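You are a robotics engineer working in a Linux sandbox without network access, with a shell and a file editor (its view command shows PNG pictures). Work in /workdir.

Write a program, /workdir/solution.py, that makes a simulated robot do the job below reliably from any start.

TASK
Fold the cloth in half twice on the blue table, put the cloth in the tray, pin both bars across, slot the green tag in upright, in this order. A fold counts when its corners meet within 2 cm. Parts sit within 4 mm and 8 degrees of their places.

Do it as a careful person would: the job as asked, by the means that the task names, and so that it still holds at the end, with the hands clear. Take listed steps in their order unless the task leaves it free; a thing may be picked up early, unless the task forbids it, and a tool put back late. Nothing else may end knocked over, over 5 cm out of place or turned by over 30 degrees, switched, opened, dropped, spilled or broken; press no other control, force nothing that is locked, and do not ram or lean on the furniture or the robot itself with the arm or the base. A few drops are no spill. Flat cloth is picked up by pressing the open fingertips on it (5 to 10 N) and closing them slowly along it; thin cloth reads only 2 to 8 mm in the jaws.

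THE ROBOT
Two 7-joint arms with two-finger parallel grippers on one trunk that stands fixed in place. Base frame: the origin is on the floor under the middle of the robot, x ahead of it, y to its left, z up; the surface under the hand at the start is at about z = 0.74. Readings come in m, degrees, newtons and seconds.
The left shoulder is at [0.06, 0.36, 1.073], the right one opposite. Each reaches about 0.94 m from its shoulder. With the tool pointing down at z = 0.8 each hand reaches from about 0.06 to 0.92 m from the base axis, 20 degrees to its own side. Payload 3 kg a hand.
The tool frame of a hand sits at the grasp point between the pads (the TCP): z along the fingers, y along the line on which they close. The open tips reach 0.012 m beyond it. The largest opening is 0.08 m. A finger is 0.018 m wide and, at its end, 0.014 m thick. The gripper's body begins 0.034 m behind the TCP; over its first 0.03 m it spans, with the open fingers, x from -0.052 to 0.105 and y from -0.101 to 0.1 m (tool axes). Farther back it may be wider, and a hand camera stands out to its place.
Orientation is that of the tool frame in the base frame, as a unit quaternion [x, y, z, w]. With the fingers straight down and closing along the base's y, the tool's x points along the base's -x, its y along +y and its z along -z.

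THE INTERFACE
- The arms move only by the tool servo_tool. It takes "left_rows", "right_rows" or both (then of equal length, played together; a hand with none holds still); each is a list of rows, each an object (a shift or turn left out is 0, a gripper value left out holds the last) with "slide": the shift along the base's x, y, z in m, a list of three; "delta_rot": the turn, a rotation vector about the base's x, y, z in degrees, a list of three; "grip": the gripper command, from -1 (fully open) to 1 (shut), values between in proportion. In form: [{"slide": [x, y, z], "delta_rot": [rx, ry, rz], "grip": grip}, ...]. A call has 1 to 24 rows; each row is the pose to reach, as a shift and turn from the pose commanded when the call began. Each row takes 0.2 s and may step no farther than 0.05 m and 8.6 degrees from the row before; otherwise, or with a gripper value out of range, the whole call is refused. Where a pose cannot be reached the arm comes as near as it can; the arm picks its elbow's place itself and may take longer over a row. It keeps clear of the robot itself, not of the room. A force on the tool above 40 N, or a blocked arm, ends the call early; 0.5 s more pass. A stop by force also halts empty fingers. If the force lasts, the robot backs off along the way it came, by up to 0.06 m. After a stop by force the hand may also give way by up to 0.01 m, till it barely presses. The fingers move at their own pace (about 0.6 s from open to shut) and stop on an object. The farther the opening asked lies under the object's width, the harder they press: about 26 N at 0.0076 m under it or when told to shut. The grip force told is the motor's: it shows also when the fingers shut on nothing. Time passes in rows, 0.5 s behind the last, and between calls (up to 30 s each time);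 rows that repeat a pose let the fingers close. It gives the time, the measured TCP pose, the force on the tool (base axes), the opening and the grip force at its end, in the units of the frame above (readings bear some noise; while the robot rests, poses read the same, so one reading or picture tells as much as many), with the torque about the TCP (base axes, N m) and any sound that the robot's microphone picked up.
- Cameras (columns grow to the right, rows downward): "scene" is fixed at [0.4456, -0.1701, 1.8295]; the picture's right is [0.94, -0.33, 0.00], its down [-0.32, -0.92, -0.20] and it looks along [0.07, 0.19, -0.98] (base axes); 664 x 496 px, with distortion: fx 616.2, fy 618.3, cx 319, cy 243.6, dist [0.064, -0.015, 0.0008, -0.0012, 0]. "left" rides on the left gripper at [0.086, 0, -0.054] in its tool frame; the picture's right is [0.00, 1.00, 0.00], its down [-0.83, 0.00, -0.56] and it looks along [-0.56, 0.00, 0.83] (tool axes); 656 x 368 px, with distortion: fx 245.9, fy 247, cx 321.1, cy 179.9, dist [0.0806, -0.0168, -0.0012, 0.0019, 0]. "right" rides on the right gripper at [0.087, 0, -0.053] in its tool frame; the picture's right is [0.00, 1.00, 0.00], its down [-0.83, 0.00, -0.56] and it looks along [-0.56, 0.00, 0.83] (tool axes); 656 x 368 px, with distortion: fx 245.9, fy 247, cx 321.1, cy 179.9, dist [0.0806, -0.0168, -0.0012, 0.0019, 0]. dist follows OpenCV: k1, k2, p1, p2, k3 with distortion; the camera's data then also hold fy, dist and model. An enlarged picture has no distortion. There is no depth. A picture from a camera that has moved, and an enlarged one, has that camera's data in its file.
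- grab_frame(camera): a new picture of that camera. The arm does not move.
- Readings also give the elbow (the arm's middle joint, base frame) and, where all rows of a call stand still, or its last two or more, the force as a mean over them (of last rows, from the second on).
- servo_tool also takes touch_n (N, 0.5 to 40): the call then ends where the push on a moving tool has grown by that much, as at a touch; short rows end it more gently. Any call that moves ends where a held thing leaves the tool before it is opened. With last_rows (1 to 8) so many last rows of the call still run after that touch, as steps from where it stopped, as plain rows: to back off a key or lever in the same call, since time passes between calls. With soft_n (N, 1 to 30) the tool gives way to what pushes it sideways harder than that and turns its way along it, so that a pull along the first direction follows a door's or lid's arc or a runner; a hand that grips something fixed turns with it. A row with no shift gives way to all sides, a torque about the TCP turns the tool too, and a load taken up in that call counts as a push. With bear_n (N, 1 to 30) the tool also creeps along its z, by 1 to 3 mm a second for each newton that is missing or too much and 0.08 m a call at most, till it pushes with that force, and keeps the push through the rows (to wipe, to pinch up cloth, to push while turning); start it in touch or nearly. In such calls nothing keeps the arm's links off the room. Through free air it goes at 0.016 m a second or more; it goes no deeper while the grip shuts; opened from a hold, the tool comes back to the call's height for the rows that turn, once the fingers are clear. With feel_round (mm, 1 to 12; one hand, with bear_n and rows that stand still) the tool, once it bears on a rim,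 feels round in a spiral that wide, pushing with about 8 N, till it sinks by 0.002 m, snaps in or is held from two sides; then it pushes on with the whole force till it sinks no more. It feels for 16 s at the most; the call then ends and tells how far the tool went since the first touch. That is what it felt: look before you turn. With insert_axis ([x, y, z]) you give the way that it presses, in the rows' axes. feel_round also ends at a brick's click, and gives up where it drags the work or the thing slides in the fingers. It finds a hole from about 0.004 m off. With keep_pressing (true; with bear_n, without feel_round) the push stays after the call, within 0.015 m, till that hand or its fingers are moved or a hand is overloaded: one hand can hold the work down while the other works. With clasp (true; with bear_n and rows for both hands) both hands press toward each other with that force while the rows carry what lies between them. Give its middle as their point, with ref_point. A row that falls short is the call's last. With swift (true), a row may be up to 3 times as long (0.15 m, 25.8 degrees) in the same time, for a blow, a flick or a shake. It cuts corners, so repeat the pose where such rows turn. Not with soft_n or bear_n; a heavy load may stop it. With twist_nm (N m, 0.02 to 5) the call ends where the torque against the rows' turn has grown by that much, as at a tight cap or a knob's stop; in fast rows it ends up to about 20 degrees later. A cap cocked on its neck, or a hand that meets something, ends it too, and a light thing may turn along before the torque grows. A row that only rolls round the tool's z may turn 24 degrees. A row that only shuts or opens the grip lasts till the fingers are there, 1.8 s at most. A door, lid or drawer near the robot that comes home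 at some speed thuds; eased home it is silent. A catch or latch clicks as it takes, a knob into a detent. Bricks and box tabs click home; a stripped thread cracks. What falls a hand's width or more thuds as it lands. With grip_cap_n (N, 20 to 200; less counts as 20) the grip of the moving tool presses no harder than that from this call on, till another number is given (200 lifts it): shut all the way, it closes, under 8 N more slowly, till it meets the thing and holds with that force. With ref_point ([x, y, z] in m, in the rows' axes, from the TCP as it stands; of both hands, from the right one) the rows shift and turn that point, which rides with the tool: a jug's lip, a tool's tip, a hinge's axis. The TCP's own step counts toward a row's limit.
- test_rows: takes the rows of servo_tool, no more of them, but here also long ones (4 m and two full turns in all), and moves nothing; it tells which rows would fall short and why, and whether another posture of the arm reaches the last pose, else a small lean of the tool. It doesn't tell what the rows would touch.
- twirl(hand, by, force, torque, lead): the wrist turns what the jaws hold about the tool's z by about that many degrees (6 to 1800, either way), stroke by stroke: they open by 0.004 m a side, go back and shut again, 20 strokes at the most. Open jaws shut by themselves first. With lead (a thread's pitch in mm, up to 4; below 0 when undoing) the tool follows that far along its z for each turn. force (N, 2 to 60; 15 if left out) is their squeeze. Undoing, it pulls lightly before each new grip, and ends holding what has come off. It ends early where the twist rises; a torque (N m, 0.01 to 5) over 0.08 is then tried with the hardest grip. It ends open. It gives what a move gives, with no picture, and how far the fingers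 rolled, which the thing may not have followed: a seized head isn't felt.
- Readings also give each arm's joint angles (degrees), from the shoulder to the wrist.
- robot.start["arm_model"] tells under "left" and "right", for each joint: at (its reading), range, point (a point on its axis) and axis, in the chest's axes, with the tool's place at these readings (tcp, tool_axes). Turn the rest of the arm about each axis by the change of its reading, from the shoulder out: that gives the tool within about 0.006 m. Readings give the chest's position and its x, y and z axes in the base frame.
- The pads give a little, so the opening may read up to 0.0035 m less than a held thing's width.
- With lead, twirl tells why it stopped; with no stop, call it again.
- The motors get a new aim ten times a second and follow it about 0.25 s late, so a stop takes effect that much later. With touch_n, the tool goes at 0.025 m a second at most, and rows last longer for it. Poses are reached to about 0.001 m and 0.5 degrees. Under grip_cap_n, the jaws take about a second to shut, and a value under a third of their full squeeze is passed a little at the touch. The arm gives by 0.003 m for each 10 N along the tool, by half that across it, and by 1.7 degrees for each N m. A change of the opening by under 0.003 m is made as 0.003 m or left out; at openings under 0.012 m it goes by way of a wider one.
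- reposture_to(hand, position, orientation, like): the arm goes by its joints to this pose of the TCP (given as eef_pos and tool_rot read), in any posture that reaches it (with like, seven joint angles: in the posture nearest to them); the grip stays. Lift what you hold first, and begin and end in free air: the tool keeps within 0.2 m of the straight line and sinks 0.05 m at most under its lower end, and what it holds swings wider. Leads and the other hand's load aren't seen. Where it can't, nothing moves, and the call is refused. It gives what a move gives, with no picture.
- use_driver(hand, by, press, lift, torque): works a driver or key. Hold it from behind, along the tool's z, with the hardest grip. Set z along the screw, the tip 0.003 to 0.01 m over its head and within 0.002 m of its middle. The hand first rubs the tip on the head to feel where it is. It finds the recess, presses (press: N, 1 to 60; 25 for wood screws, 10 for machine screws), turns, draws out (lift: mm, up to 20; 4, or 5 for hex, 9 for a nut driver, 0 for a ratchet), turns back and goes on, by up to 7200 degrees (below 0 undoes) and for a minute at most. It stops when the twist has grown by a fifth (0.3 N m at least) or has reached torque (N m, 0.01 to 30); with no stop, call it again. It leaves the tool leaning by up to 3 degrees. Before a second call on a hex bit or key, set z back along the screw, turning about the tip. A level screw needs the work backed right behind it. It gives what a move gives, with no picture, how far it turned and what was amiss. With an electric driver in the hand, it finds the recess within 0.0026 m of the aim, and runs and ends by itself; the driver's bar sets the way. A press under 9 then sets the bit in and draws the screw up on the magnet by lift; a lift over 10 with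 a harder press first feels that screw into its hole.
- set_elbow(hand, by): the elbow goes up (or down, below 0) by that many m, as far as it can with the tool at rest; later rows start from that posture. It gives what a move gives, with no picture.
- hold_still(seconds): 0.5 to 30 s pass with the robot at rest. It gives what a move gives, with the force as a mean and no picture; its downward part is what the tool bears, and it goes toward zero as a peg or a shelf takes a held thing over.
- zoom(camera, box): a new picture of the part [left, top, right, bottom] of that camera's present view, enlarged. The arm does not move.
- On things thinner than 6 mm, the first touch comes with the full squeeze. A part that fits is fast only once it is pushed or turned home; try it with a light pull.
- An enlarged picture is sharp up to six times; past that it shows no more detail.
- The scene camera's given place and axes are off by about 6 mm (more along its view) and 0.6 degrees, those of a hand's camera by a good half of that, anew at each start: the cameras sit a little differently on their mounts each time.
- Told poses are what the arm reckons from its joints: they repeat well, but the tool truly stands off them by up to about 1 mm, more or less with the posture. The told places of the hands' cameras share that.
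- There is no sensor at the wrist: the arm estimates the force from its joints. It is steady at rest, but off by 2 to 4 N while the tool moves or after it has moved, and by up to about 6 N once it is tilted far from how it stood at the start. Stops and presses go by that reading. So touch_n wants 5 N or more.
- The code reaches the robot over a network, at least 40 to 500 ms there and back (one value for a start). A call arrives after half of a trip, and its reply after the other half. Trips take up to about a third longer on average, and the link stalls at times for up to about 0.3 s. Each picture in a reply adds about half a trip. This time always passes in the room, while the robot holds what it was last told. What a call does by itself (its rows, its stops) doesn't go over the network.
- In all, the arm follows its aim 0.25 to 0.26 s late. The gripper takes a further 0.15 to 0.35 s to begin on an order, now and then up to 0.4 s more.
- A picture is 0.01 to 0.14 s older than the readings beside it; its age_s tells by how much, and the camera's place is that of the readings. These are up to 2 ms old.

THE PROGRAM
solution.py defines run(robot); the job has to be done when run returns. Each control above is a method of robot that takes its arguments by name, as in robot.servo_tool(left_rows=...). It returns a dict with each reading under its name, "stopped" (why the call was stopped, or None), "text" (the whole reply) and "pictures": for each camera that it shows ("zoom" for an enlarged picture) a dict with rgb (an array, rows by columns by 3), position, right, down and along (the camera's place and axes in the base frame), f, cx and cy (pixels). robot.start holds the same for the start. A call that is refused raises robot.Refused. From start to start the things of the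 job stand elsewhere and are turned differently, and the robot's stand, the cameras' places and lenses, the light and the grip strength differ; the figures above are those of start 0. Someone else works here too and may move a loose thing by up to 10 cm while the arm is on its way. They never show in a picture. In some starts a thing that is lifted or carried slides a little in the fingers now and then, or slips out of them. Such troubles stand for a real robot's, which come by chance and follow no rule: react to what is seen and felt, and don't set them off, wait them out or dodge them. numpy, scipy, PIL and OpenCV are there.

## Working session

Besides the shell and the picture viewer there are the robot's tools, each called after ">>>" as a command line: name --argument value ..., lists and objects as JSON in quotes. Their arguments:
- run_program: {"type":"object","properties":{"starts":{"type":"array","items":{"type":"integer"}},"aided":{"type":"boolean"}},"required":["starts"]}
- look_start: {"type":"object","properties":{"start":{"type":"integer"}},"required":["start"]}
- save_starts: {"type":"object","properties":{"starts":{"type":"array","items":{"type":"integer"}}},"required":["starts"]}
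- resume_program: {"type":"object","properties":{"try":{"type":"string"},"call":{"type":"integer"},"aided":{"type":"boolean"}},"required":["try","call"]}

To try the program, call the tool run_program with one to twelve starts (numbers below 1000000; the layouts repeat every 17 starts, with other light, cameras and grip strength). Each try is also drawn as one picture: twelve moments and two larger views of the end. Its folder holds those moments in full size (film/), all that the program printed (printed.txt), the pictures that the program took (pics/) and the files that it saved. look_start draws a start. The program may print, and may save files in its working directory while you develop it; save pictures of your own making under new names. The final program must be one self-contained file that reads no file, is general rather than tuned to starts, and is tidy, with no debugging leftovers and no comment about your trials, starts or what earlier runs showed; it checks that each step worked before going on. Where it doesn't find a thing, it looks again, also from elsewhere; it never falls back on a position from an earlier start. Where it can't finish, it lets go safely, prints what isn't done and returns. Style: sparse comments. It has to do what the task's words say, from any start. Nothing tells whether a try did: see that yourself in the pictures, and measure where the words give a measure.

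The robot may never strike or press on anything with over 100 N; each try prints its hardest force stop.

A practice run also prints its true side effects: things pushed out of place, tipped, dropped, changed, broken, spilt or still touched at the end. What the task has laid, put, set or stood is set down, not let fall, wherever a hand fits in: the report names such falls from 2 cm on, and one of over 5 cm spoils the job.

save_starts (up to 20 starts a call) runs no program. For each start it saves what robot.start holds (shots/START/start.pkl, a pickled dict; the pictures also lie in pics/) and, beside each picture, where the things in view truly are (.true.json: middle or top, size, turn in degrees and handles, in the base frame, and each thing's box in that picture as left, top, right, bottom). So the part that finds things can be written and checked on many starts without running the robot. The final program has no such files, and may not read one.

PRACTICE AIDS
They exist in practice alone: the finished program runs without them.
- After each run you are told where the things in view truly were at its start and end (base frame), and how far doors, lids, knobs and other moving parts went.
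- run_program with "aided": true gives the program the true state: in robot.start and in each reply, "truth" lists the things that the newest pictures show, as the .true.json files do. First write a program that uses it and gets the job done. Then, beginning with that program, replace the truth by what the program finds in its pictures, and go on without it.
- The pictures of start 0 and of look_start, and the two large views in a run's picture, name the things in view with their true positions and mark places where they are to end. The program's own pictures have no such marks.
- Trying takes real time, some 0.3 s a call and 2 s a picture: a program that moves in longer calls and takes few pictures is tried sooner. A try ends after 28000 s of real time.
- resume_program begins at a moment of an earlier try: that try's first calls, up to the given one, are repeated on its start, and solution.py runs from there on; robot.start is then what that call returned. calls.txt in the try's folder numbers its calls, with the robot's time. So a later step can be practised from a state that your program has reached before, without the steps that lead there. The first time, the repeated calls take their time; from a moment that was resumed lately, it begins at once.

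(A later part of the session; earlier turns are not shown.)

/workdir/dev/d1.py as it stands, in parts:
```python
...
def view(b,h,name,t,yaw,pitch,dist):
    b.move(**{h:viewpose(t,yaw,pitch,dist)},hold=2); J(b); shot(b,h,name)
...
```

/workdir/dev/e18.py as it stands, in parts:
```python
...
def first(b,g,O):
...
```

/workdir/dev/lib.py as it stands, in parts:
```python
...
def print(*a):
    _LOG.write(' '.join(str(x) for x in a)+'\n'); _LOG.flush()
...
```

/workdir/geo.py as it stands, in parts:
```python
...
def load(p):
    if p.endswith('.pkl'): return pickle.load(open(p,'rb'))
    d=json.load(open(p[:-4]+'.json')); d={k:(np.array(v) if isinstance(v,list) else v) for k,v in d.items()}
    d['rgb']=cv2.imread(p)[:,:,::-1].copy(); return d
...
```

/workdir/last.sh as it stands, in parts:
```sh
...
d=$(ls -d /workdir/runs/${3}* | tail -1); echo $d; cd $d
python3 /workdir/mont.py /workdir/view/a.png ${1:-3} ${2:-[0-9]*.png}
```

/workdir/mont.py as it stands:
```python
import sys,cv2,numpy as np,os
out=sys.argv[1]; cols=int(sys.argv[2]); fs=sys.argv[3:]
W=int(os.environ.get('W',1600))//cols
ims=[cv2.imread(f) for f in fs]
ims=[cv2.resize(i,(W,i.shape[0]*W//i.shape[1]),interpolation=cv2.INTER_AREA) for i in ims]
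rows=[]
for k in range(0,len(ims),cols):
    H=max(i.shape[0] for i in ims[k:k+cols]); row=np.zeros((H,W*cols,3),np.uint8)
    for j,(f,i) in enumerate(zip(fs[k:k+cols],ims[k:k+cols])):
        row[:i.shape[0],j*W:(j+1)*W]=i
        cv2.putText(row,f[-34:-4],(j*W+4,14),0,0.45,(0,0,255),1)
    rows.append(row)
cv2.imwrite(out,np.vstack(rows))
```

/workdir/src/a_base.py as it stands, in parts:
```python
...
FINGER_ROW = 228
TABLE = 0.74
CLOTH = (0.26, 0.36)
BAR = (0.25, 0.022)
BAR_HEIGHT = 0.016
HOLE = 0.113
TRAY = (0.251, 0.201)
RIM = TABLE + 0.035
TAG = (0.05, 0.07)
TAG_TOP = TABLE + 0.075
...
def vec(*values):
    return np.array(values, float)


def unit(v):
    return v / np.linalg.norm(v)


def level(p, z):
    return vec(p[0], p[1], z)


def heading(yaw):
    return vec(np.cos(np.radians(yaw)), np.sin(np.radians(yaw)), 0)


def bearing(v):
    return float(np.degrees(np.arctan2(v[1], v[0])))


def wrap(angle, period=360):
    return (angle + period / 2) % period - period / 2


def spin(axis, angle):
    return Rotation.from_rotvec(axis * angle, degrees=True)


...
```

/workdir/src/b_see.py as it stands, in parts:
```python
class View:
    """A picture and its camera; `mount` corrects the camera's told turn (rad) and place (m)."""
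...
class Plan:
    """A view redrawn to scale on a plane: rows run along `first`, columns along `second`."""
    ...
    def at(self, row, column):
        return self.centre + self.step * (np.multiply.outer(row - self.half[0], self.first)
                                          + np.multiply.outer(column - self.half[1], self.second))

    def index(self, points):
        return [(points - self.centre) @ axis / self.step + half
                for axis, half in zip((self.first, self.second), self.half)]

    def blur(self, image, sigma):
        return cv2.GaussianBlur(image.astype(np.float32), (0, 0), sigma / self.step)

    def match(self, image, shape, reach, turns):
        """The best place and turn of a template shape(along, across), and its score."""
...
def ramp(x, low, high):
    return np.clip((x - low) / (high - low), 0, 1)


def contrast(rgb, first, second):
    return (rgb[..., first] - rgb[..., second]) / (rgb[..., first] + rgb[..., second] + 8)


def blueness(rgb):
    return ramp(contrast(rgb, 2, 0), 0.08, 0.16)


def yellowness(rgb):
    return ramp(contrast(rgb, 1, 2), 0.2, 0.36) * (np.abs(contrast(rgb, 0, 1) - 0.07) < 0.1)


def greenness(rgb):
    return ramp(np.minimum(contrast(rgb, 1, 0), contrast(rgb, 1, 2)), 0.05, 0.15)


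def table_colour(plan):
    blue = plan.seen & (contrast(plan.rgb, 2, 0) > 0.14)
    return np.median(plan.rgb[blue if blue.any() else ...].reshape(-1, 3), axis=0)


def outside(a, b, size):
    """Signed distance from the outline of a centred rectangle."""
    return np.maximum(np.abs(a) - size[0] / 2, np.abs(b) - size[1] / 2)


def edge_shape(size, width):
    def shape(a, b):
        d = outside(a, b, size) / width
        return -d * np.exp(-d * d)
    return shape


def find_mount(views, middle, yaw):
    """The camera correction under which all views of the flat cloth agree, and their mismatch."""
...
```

```bash
cd /workdir; cat > src/c_find.py <<'E'


def cloth_cover(plan):
    """1 on the cloth, white and stripes alike, and 0 on the table."""
    blue, table = plan.rgb[..., 2], table_colour(plan)[2]
    white = np.percentile(blue[plan.seen], 97) if plan.seen.any() else 255
    cover = ramp(blue, 0.7 * table + 0.3 * white, 0.4 * table + 0.6 * white + 1)
    return cover * (contrast(plan.rgb, 2, 0) > -0.1)


def find_table(view):
    """The blue table's near right corner."""
    def shape(a, b):
        d = np.maximum(-a, -b) / 0.008
        return -d * np.exp(-d * d)

    plan = Plan(view, vec(0.4, -0.33, TABLE), (0.3, 0.35), 0.003)
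    place, _, score = plan.match(blueness(plan.rgb), shape, 0.2, [0])
    return place if score > 0.2 else None


def find_cloth(view, near, reach):
    """The middle and the turn of the cloth lying open."""
    plan = Plan(view, level(near, TABLE + 0.002), np.array(CLOTH) / 2 + reach + 0.03, 0.003)
    cover = plan.blur(cloth_cover(plan), 0.003)
    place, yaw, score = plan.match(cover, edge_shape(CLOTH, 0.02), 0.26, range(-30, 31, 2))
    return (place, yaw) if score > 0.25 else None


def find_cloth_ends(view, middle, yaw):
    """The middles of the open cloth's two short edges, left one first."""
    plan = Plan(view, level(middle, TABLE + 0.002), np.array(CLOTH) / 2 + 0.04, 0.0005, heading(yaw))
    cover = plan.blur(cloth_cover(plan), 0.001) > 0.5
    labels = cv2.connectedComponents(cv2.morphologyEx(cover.astype(np.uint8), cv2.MORPH_CLOSE, np.ones((9, 9))))[1]
    cover = cv2.morphologyEx((labels == labels[tuple(plan.half)]).astype(np.uint8), cv2.MORPH_OPEN, np.ones((13, 13)))
    corners = []
    for a, b in ((-1, 1), (1, 1), (-1, -1), (1, -1)):
        corner = plan.half + np.array([a, b]) * np.array(CLOTH) / 2 / plan.step
        rows, columns = np.nonzero(cover)
        close = np.hypot(rows - corner[0], columns - corner[1]) < 0.03 / plan.step
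        if close.sum() < 400 or not plan.seen[tuple(corner.astype(int))]:
            return None
        rows, columns = rows[close], columns[close]
        tip = (a * rows + b * columns) > (a * rows + b * columns).max() - 0.008 / plan.step
        corners.append(plan.at(a * (a * rows[tip]).max(), b * (b * columns[tip]).max()))
    near_left, far_left, near_right, far_right = corners
    return (near_left + far_left) / 2, (near_right + far_right) / 2


def find_tray(view, near, reach):
    """The middle of the tray's rim and its turn."""
    def ridge(plan, sigma):
        light = np.log(plan.rgb[..., 0] + plan.rgb[..., 1] + 10)
        return np.clip(plan.blur(light, sigma / 2) - plan.blur(light, 2 * sigma), -0.1, 0.1) * 10

    def shape(a, b):
        return np.exp(-(outside(a, b, TRAY) / 0.002) ** 2) * ((np.abs(a) < 0.11) | (np.abs(b) < 0.085))

    def misfit(pose):
        points = place + vec(pose[0], pose[1], 0) + spin(Z, yaw + pose[2]).apply(rim * (1 + pose[3]))
        return 1 - map_coordinates(lines, plan.index(points), order=1)

    plan = Plan(view, level(near, RIM), np.array(TRAY) / 2 + reach + 0.02, 0.002)
    place, yaw, score = plan.match(ridge(plan, 0.002), shape, 0.17, np.arange(-25, 25.1, 1.0))
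    if score < 0.2:
        return None
    plan = Plan(view, place, np.array(TRAY) / 2 + 0.02, 0.0005, heading(yaw))
    lines = plan.blur(ridge(plan, 0.0015), 0.0007)
    t = np.linspace(-0.42, 0.42, 80)
    rim = np.concatenate([np.c_[a + 0 * t, b + 0 * t, 0 * t] for a, b in ((t, 0.5), (t, -0.5), (0.5, t), (-0.5, t))])
    rim *= (*TRAY, 0)
    pose = least_squares(misfit, np.zeros(4), x_scale=(0.001, 0.001, 0.5, 0.01), diff_step=None).x
    print("   tray", round(score, 2), pose)
    return place + vec(pose[0], pose[1], 0), yaw + pose[2]


def find_bars(view, near, reach):
    """The middles and headings of the bars that lie flat on the table."""
    plan = Plan(view, level(near, TABLE + BAR_HEIGHT), (reach + 0.13,) * 2, 0.003)
    yellow, bars = yellowness(plan.rgb), []
    for _ in range(2):
        place, yaw, score = plan.match(yellow, edge_shape(BAR, 0.012), 0.15, range(0, 180, 3))
        if score < 0.17:
            break
        offset = plan.points - place
        yellow[outside(offset @ heading(yaw), offset @ heading(yaw + 90), BAR) < 0.012] = 0
        bars.append((place, yaw))
        print("   bar", round(score, 2))
    return bars


def find_hole(view, near, axis=X, across=None):
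    """The middle of a bar's hole, in the plane of its top face."""
    def shape(a, b):
        r = np.hypot(a, b)
        ring, disc = (r > 0.0055) & (r < 0.009), r < 0.0045
        return ring / ring.sum() - disc / disc.sum()

    plan = Plan(view, near, (0.026, 0.02), 0.00025, axis, across)
    bright = plan.rgb[..., 1] - plan.rgb[..., 2]
    place, _, score = plan.match(ramp(bright / max(np.percentile(bright, 95), 30), 0.5, 0.9), shape, 0.009, [0])
    return place if score > 0.3 else None


def find_tag(view, near, reach):
    """The middle of the upright green tag's top edge, and its heading."""
    plan = Plan(view, level(near, TAG_TOP), (reach + 0.04,) * 2, 0.0005 if reach < 0.1 else 0.002)
    green = ((plan.blur(greenness(plan.rgb), plan.step) > 0.5) & plan.seen).astype(np.uint8)
    outlines = cv2.findContours(green, cv2.RETR_EXTERNAL, cv2.CHAIN_APPROX_NONE)[0]
    hull = max((cv2.convexHull(o) for o in outlines), key=cv2.contourArea, default=None)
    if hull is None or cv2.contourArea(hull) * plan.step ** 2 < 1.5e-4:
        return None
    ring = plan.at(*hull[:, 0, ::-1].T)
    away = unit(level(ring.mean(0) - view.eye, 0))
    sides = [(a, b) for a in ring for b in ring if abs(np.linalg.norm(a - b) - TAG[0]) < 0.005
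             and np.cross(Z, unit(b - a)) @ away > 0.3 and ((ring - a) @ np.cross(Z, unit(b - a))).max() < 0.002]
    if not sides:
        return None
    a, b = max(sides, key=lambda s: np.linalg.norm(s[0] - s[1]))
    return (a + b) / 2 - np.cross(Z, unit(b - a)) * 0.0015, bearing(b - a)
E
cat > t_cal.py <<'E'
import glob,pickle,time,sys
exec(open('src/a_base.py').read()+open('src/b_see.py').read()+open('src/c_find.py').read())
np.set_printoptions(precision=1,suppress=True,linewidth=200)
for d in sorted(glob.glob('runs/062_*')):
    L=lambda n: pickle.load(open(glob.glob(f'{d}/*_{n}.pkl')[0],'rb'))
    T=L('scene')['truth']; th=lambda n:[t for t in T if t['name']==n]
    c=th('cloth')[0]; k=np.array(c['own_corners']); yaw=bearing(k[0]+k[3]-k[1]-k[2])-90; M={}
    tray=vec(*th('tray')[0]['top']); O=level(tray,0)-vec(.545,.215,0); print(d)
    for h in 'LR':
        t=time.time(); vs=[View(L(h+'cal%d'%i),rows=FINGER_ROW) for i in range(3)]
        m,e=find_mount(vs,k.mean(0),yaw); M[h]=m
        v=View(L(h+'cal2'),m,FINGER_ROW); p,y=find_cloth(v,k.mean(0),0.05); E=find_cloth_ends(v,p,y)
        print(' ',h,np.degrees(m[:3])*10,m[3:]*1000,'%.3f'%e,'%.1fs'%(time.time()-t),'ends',None if E is None else ((E[0]-(k[0]+k[3])/2)[:2]*1000,(E[1]-(k[1]+k[2])/2)[:2]*1000))
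    for n in ('Ltray0','Ltray90'):
        r=find_tray(View(L(n),M['L'],FINGER_ROW),tray+vec(.02,.01,0),0.05); print('  ',n,r and ((r[0]-tray)[:2]*1000,round(r[1],2)))
    r=find_tag(View(L('Ltag'),M['L'],FINGER_ROW),O+vec(.7,.03,0),0.05); print('   tag',r and ((r[0]-O-vec(.705,.03,0))[:2]*1000,round(r[1],2)))
    B=sorted(th('keeper bar'),key=lambda t:t['centre'][0])
    for i in (0,1):
        v=View(L('Rbar%d'%i),M['R'],FINGER_ROW); c=vec(*B[i]['centre']); r=find_bars(v,c,0.03)
        p,y=min(r,key=lambda b:np.linalg.norm(b[0]-c)); hs=[find_hole(v,p+heading(y)*s*HOLE,heading(y)) for s in (-1,1)]
        print('   bar',i,(p-c)[:2]*1000,wrap(y-B[i]['yaw'],180),[h is not None for h in hs],None if any(h is None for h in hs) else (((hs[0]+hs[1])/2-c)[:2]*1000,round(wrap(bearing(hs[1]-hs[0])-B[i]['yaw'],180),1),round(np.linalg.norm(hs[1]-hs[0])*1000,1)))
E
python t_cal.py
```

```text
runs/062_start10
  L [5.9 1.7 3.2] [-1.1  3.5  0.9] 0.122 2.2s ends (array([-11.1,  -2. ]), array([-0.2,  3.6]))
  R [ 4.8 -0.6 -0.7] [-1.4 -1.5  0.3] 0.139 1.6s ends (array([-0.1, -2.1]), array([-0.6,  1.6]))
   tray 0.35 [-0. -0.  0.  0.]
   Ltray0 (array([  1.1, -12.3]), np.float64(0.02))
   tray 0.32 [0.  0.  0.1 0. ]
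   Ltray90 (array([ 60.2, -13.5]), np.float64(0.06))
   tag (array([-1. ,  0.8]), -91.16)
   bar 0.28
   bar 0 [-3.  0.] 1.0 [True, True] (array([-0.8, -0.9]), -0.1, np.float64(226.5))
   bar 0.24
   bar 1 [-3. -3.] -1.0 [True, False] None
runs/062_start13
  L [ 3.1 -0.4 -2.4] [ 0.  -1.4 -4.8] 0.262 1.8s ends (array([ 0.6, -0.1]), array([-0.8,  4.1]))
  R [ 0.5 -2.4  0.2] [ 2.2 -1.3  2.9] 0.135 1.7s ends (array([-1.7, -1.3]), array([-1.8,  3.3]))
   tray 0.3 [-0.  -0.  -0.4  0. ]
   Ltray0 (array([  0.2, -12.7]), np.float64(-0.36))
   tray 0.3 [-0.  -0.  -0.2  0. ]
   Ltray90 (array([ 61.2, -12.3]), np.float64(-0.25))
   tag (array([0.3, 0.8]), -90.59)
   bar 0.27
   bar 0.27
   bar 0 [-3.  0.] 1.0 [True, True] (array([-1.2, -1.1]), 0.0, np.float64(226.0))
   bar 0.28
   bar 0.27
   bar 1 [0. 0.] 2.0 [True, True] (array([-0.4, -0.3]), 0.7, np.float64(226.1))
runs/062_start2Traceback (most recent call last):
  File "/workdir/t_cal.py", line 12, in <module>
    v=View(L(h+'cal2'),m,FINGER_ROW); p,y=find_cloth(v,k.mean(0),0.05); E=find_cloth_ends(v,p,y)
                                      ^^^
TypeError: cannot unpack non-iterable NoneType object
```

```bash
cd /workdir; cat > t_v.py <<'E'
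import glob,pickle,time,sys
exec(open('src/a_base.py').read()+open('src/b_see.py').read()+open('src/c_find.py').read())
ims=[]
for d in ['runs/062_start10','runs/062_start2']:
    L=lambda n: pickle.load(open(glob.glob(f'{d}/*_{n}.pkl')[0],'rb'))
    T=L('scene')['truth']; th=lambda n:[t for t in T if t['name']==n]
    k=np.array(th('cloth')[0]['own_corners']); yaw=bearing(k[0]+k[3]-k[1]-k[2])-90
    m,e=find_mount([View(L('Lcal%d'%i),rows=FINGER_ROW) for i in range(3)],k.mean(0),yaw); print(m,e)
    tray=vec(*th('tray')[0]['top'])
    p=Plan(View(L('Ltray0'),m),level(tray,RIM),(0.16,0.14),0.0005); im=p.rgb.clip(0,255).astype(np.uint8).copy()
    for a in (-.1285,.1285):
        for b in (-.1035,0,.1035): r,c=p.index(p.centre+vec(a,b,0)); cv2.circle(im,(int(c),int(r)),2,(255,0,0),-1)
    for a in (-.05,.05):
        for b in (-.113,.113): r,c=p.index(p.centre+vec(a,b,0)); cv2.circle(im,(int(c),int(r)),8,(255,0,0),1)
    ims.append(im)
    print('prof y',[(round(float(p.at(0,j)[1]-tray[1])*1000,1),int(v)) for j,v in enumerate(p.rgb[290:350,:,1].mean(0)) if 0.097<abs(p.at(0,j)[1]-tray[1])<0.109 and j%2==0])
    print('prof x',[(round(float(p.at(j,0)[0]-tray[0])*1000,1),int(v)) for j,v in enumerate(p.rgb[:,260:300,1].mean(1)) if 0.122<abs(p.at(j,0)[0]-tray[0])<0.147 and j%2==0])
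    v=View(L('Lcal2'),m,FINGER_ROW); p=Plan(v,k.mean(0),(0.24,0.28),0.00075); c=cloth_cover(p)*p.seen
    im2=(p.rgb.clip(0,255)*(0.5+0.5*c[...,None])).astype(np.uint8)
cv2.imwrite('view/a.png',np.hstack(ims+[im2[:641]])[:,:,::-1])
E
python t_v.py
```

```text
[ 0.01030143  0.00292629  0.0055277  -0.00106266  0.00353699  0.00088811] 0.12197656184434891
prof y [(-109.0, 94), (-108.0, 93), (-107.0, 91), (-106.0, 88), (-105.0, 104), (-104.0, 149), (-103.0, 173), (-102.0, 157), (-101.0, 134), (-100.0, 125), (-99.0, 123), (-98.0, 120), (98.0, 83), (99.0, 88), (100.0, 91), (101.0, 94), (102.0, 102), (103.0, 127), (104.0, 163), (105.0, 155), (106.0, 100), (107.0, 86), (108.0, 92), (109.0, 94)]
prof x [(-146.0, 78), (-145.0, 78), (-144.0, 78), (-143.0, 78), (-142.0, 78), (-141.0, 78), (-140.0, 78), (-139.0, 78), (-138.0, 78), (-137.0, 78), (-136.0, 78), (-135.0, 78), (-134.0, 78), (-133.0, 78), (-132.0, 78), (-131.0, 78), (-130.0, 78), (-129.0, 78), (-128.0, 78), (-127.0, 78), (-126.0, 78), (-125.0, 78), (-124.0, 78), (-123.0, 78), (123.0, 101), (124.0, 103), (125.0, 112), (126.0, 128), (127.0, 154), (128.0, 162), (129.0, 141), (130.0, 106), (131.0, 79), (132.0, 79), (133.0, 81), (134.0, 84), (135.0, 84), (136.0, 86), (137.0, 88), (138.0, 91), (139.0, 93), (140.0, 95), (141.0, 96), (142.0, 97), (143.0, 97), (144.0, 99), (145.0, 102), (146.0, 105)]
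[-0.03841193 -0.0255073   0.06691399 -0.00572426  0.02603001 -0.05188959] 0.3255777955055237
prof y [(-108.0, 138), (-107.0, 145), (-106.0, 149), (-105.0, 151), (-104.0, 154), (-103.0, 156), (-102.0, 158), (-101.0, 161), (-100.0, 163), (-99.0, 165), (-98.0, 167), (97.0, 145), (98.0, 147), (99.0, 148), (100.0, 144), (101.0, 132), (102.0, 116), (103.0, 105), (104.0, 98), (105.0, 90), (106.0, 84), (107.0, 84), (108.0, 87)]
prof x [(-146.0, 76), (-145.0, 74), (-144.0, 72), (-143.0, 76), (-142.0, 83), (-141.0, 90), (-140.0, 95), (-139.0, 100), (-138.0, 111), (-137.0, 126), (-136.0, 135), (-135.0, 137), (-134.0, 137), (-133.0, 137), (-132.0, 137), (-131.0, 137), (-130.0, 138), (-129.0, 139), (-128.0, 140), (-127.0, 141), (-126.0, 142), (-125.0, 142), (-124.0, 144), (-123.0, 146), (123.0, 119), (124.0, 121), (125.0, 125), (126.0, 128), (127.0, 127), (128.0, 122), (129.0, 113), (130.0, 102), (131.0, 92), (132.0, 88), (133.0, 90), (134.0, 93), (135.0, 96), (136.0, 98), (137.0, 102), (138.0, 107), (139.0, 110), (140.0, 112), (141.0, 111), (142.0, 128), (143.0, 157), (144.0, 154), (145.0, 121), (146.0, 92)]
```

View /workdir/view/a.png

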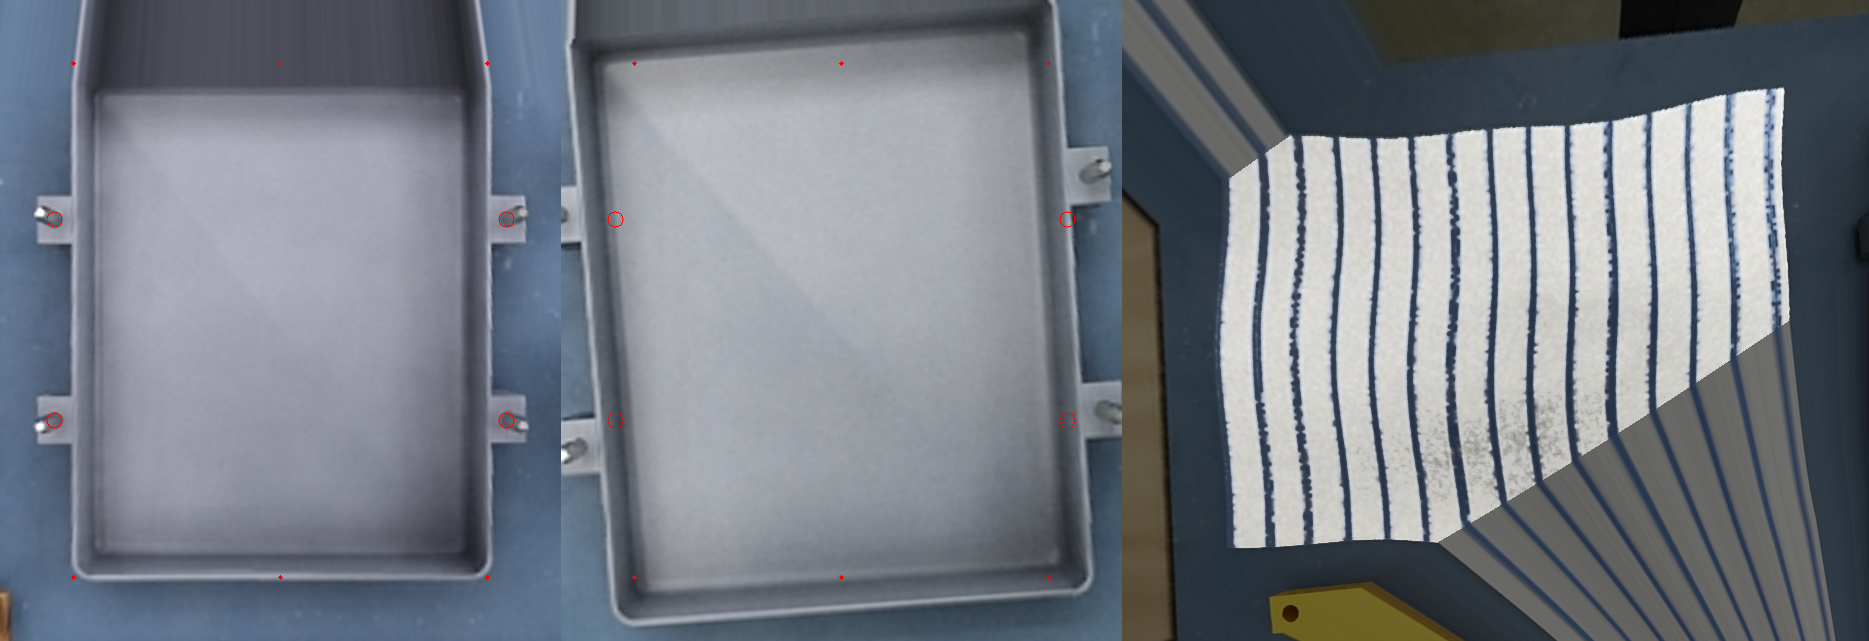

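```bash
cd /workdir; grep -E ">>|JOINTS" runs/062_start2/log.txt | cut -c1-170; grep -h ">>" runs/062_start{4,10,13,26,42}/log.txt | cut -c1-170; python mont.py view/a.png 4 runs/062_start2/0[2-9]*.png
```

```text
JOINTS [1.4, 34.7, 26.0, 76.8, -6.0, 89.7, 26.7] [-7.1, -16.5, -10.6, 137.7, -6.2, 68.1, -14.4]
   >> ['left hand out of reach, approached as far as the arm can: row 6 (row 6: the arm is stretched; short by 0.011 m and 3.0 degrees)']
JOINTS [24.0, 69.7, 24.2, 23.5, -21.4, 94.7, -9.0] [-7.1, -16.5, -10.6, 137.7, -6.2, 68.1, -14.4]
JOINTS [12.9, 24.7, 25.4, 97.2, -27.0, 74.9, -42.5] [-7.1, -16.5, -10.6, 137.7, -6.2, 68.1, -14.4]
JOINTS [29.6, 53.2, 25.0, 69.9, -28.5, 70.0, -31.2] [-7.1, -16.5, -10.6, 137.7, -6.2, 68.1, -14.3]
JOINTS [33.9, 69.2, 36.9, 33.4, -29.4, 84.7, -107.3] [-7.1, -16.4, -10.7, 137.7, -6.2, 68.1, -14.4]
   >> ['left hand out of reach, approached as far as the arm can: row 2 (row 2: the arm is stretched; short by 0.008 m and 7.0 degrees)']
JOINTS [38.3, 69.3, 27.2, 28.6, -21.3, 87.2, -101.3] [-7.1, -16.4, -10.6, 137.7, -6.2, 68.1, -14.4]
JOINTS [-18.9, -18.8, 6.4, 140.2, -0.2, 67.9, -13.1] [6.3, 15.4, 0.9, 131.5, -17.3, 35.8, -68.5]
JOINTS [-18.9, -18.8, 6.4, 140.2, -0.2, 67.9, -13.1] [-4.1, 13.5, 16.7, 121.5, -1.7, 49.7, -146.6]
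JOINTS [-18.9, -18.8, 6.4, 140.2, -0.2, 67.9, -13.1] [8.4, 12.1, 4.2, 98.4, 2.2, 84.4, 12.1]
JOINTS [-18.9, -18.8, 6.4, 140.2, -0.2, 67.9, -13.1] [7.2, 40.5, 2.3, 80.6, -0.7, 64.0, 9.5]
JOINTS [-18.9, -18.8, 6.4, 140.2, -0.2, 67.9, -13.1] [4.2, 44.7, 1.0, 75.4, -1.4, 54.8, 5.6]
   >> ['right hand out of reach, approached as far as the arm can: row 3 (row 3: the arm is stretched; short by 0.013 m and 1.0 degrees)']
   >> ['left hand out of reach, approached as far as the arm can: row 21 (row 21: the arm is stretched; short by 0.005 m and 4.0 degrees)']
   >> ['right hand out of reach, approached as far as the arm can: row 3 (row 3: the arm is stretched; short by 0.038 m and 3.0 degrees)']
```

View /workdir/view/a.png

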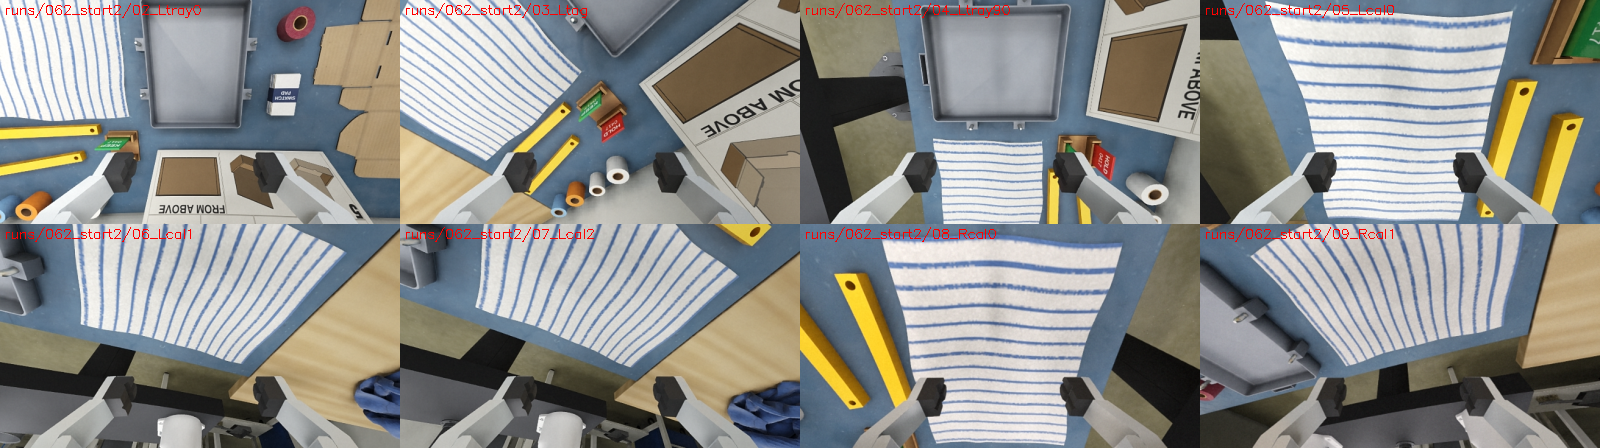

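```bash
cd /workdir; python - <<'E'
import pickle,numpy as np
np.set_printoptions(precision=3,suppress=True,linewidth=200)
s=pickle.load(open('shots/0/start.pkl','rb')); m=s['arm_model']
print(m.keys()); 
for k,v in m['left'].items():
    if isinstance(v,list) and isinstance(v[0],dict):
        for j in v: print(j)
    else: print(k,v)
print([k for k in s if 'chest' in k], s.get('chest position'))
E
grep -h "stretched" runs/06[12]*/log.txt -B1 | grep "^t=" | cut -c1-100
```

```text
dict_keys(['left', 'right'])
at [5.87, 5.07, 4.47, 116.88, -0.46, 58.11, 10.53]
range [[-164.0, 164.0], [-99.0, 99.0], [-164.0, 164.0], [6.0, 174.0], [-164.0, 164.0], [-33.0, 179.0], [-209.0, 119.0]]
point [[0.06, 0.36, 0.0], [0.06, 0.36, 0.0], [0.0878, 0.3571, 0.3148], [0.1686, 0.3424, 0.3075], [0.532, 0.2753, 0.1744], [0.532, 0.2753, 0.1744], [0.6184, 0.2592, 0.0673]]
axis [[0.0, 0.0, -1.0], [0.1022, 0.9948, 0.0], [-0.0878, 0.009, -0.9961], [0.179, 0.9838, -0.0069], [-0.8343, 0.1555, 0.5289], [0.1833, 0.9831, 0.0], [0.0008, -0.0001, 1.0]]
slides [False, False, False, False, False, False, False]
tcp [0.6183, 0.2592, -0.0327]
tool_axes [[-1.0, 0.0005, 0.0008], [0.0005, 1.0, 0.0001], [-0.0008, 0.0001, -1.0]]
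['chest position', 'chest axes'] [-0.0001, -0.0, 1.0728]
t=17.6 l p=[ 0.6363 -0.1795  1.0161] c=[ 0.6363 -0.1795  1.0161] F=[1.2 1.9 1.3] w=0.08 gf=0.0 
t=19.5 l p=[ 0.631  -0.1831  1.017 ] c=[ 0.631  -0.1831  1.017 ] F=[-0.3  2.9  0.1] w=0.08 gf=0.0 
t=44.3 r p=[ 0.811  -0.0544  0.9189] c=[ 0.811  -0.0544  0.9189] F=[1.  0.9 0.7] w=0.0799 gf=0.0 
t=9.8 l p=[ 0.7328 -0.0284  0.9644] c=[ 0.7328 -0.0284  0.9644] F=[1.4 2.5 0.9] w=0.08 gf=0.1 
t=22.4 l p=[ 0.6008 -0.2197  0.9467] c=[ 0.6008 -0.2197  0.9467] F=[0.2 2.7 1.1] w=0.08 gf=0.1 
t=21.8 l p=[ 0.5965 -0.1346  1.0797] c=[ 0.5965 -0.1346  1.0797] F=[-0.9 -0.9  1.2] w=0.08 gf=0.0 
t=43.6 r p=[ 0.8368 -0.1231  0.9184] c=[ 0.8368 -0.1231  0.9184] F=[ 1.8 -0.2 -1.3] w=0.08 gf=0.1 
```

```bash
cd /workdir; sed -i 's/^TRAY = .*/TRAY = (0.257, 0.207)/' src/a_base.py; cat > t_v.py <<'E'
import glob,pickle,time,sys
exec(open('src/a_base.py').read()+open('src/b_see.py').read()+open('src/c_find.py').read())
ims=[]
for f in ['runs/002_start0/a2.pkl','runs/002_start0/a4.pkl','runs/002_start0/a1.pkl']:
    P=pickle.load(open(f,'rb')); P=P.get('pictures',{}).get('left',P) if 'rgb' not in P else P
    v=View(P); print(v.eye)
    p=Plan(v,vec(0.41,0.215,RIM),(0.025,0.045),0.00015); im=(p.rgb*1.4).clip(0,255).astype(np.uint8).copy()
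    for a in np.arange(-0.02,0.021,0.005):
        for b in np.arange(-0.04,0.041,0.01): r,c=p.index(p.centre+vec(a,b,0)); cv2.circle(im,(int(c),int(r)),1,(255,0,0),-1)
    ims.append(im)
cv2.imwrite('view/a.png',np.hstack(ims)[:,:,::-1])
E
python t_v.py
```

```text
[0.3846 0.2159 0.9131]
[0.314  0.2153 0.9034]
[0.4587 0.2146 1.0434]
```

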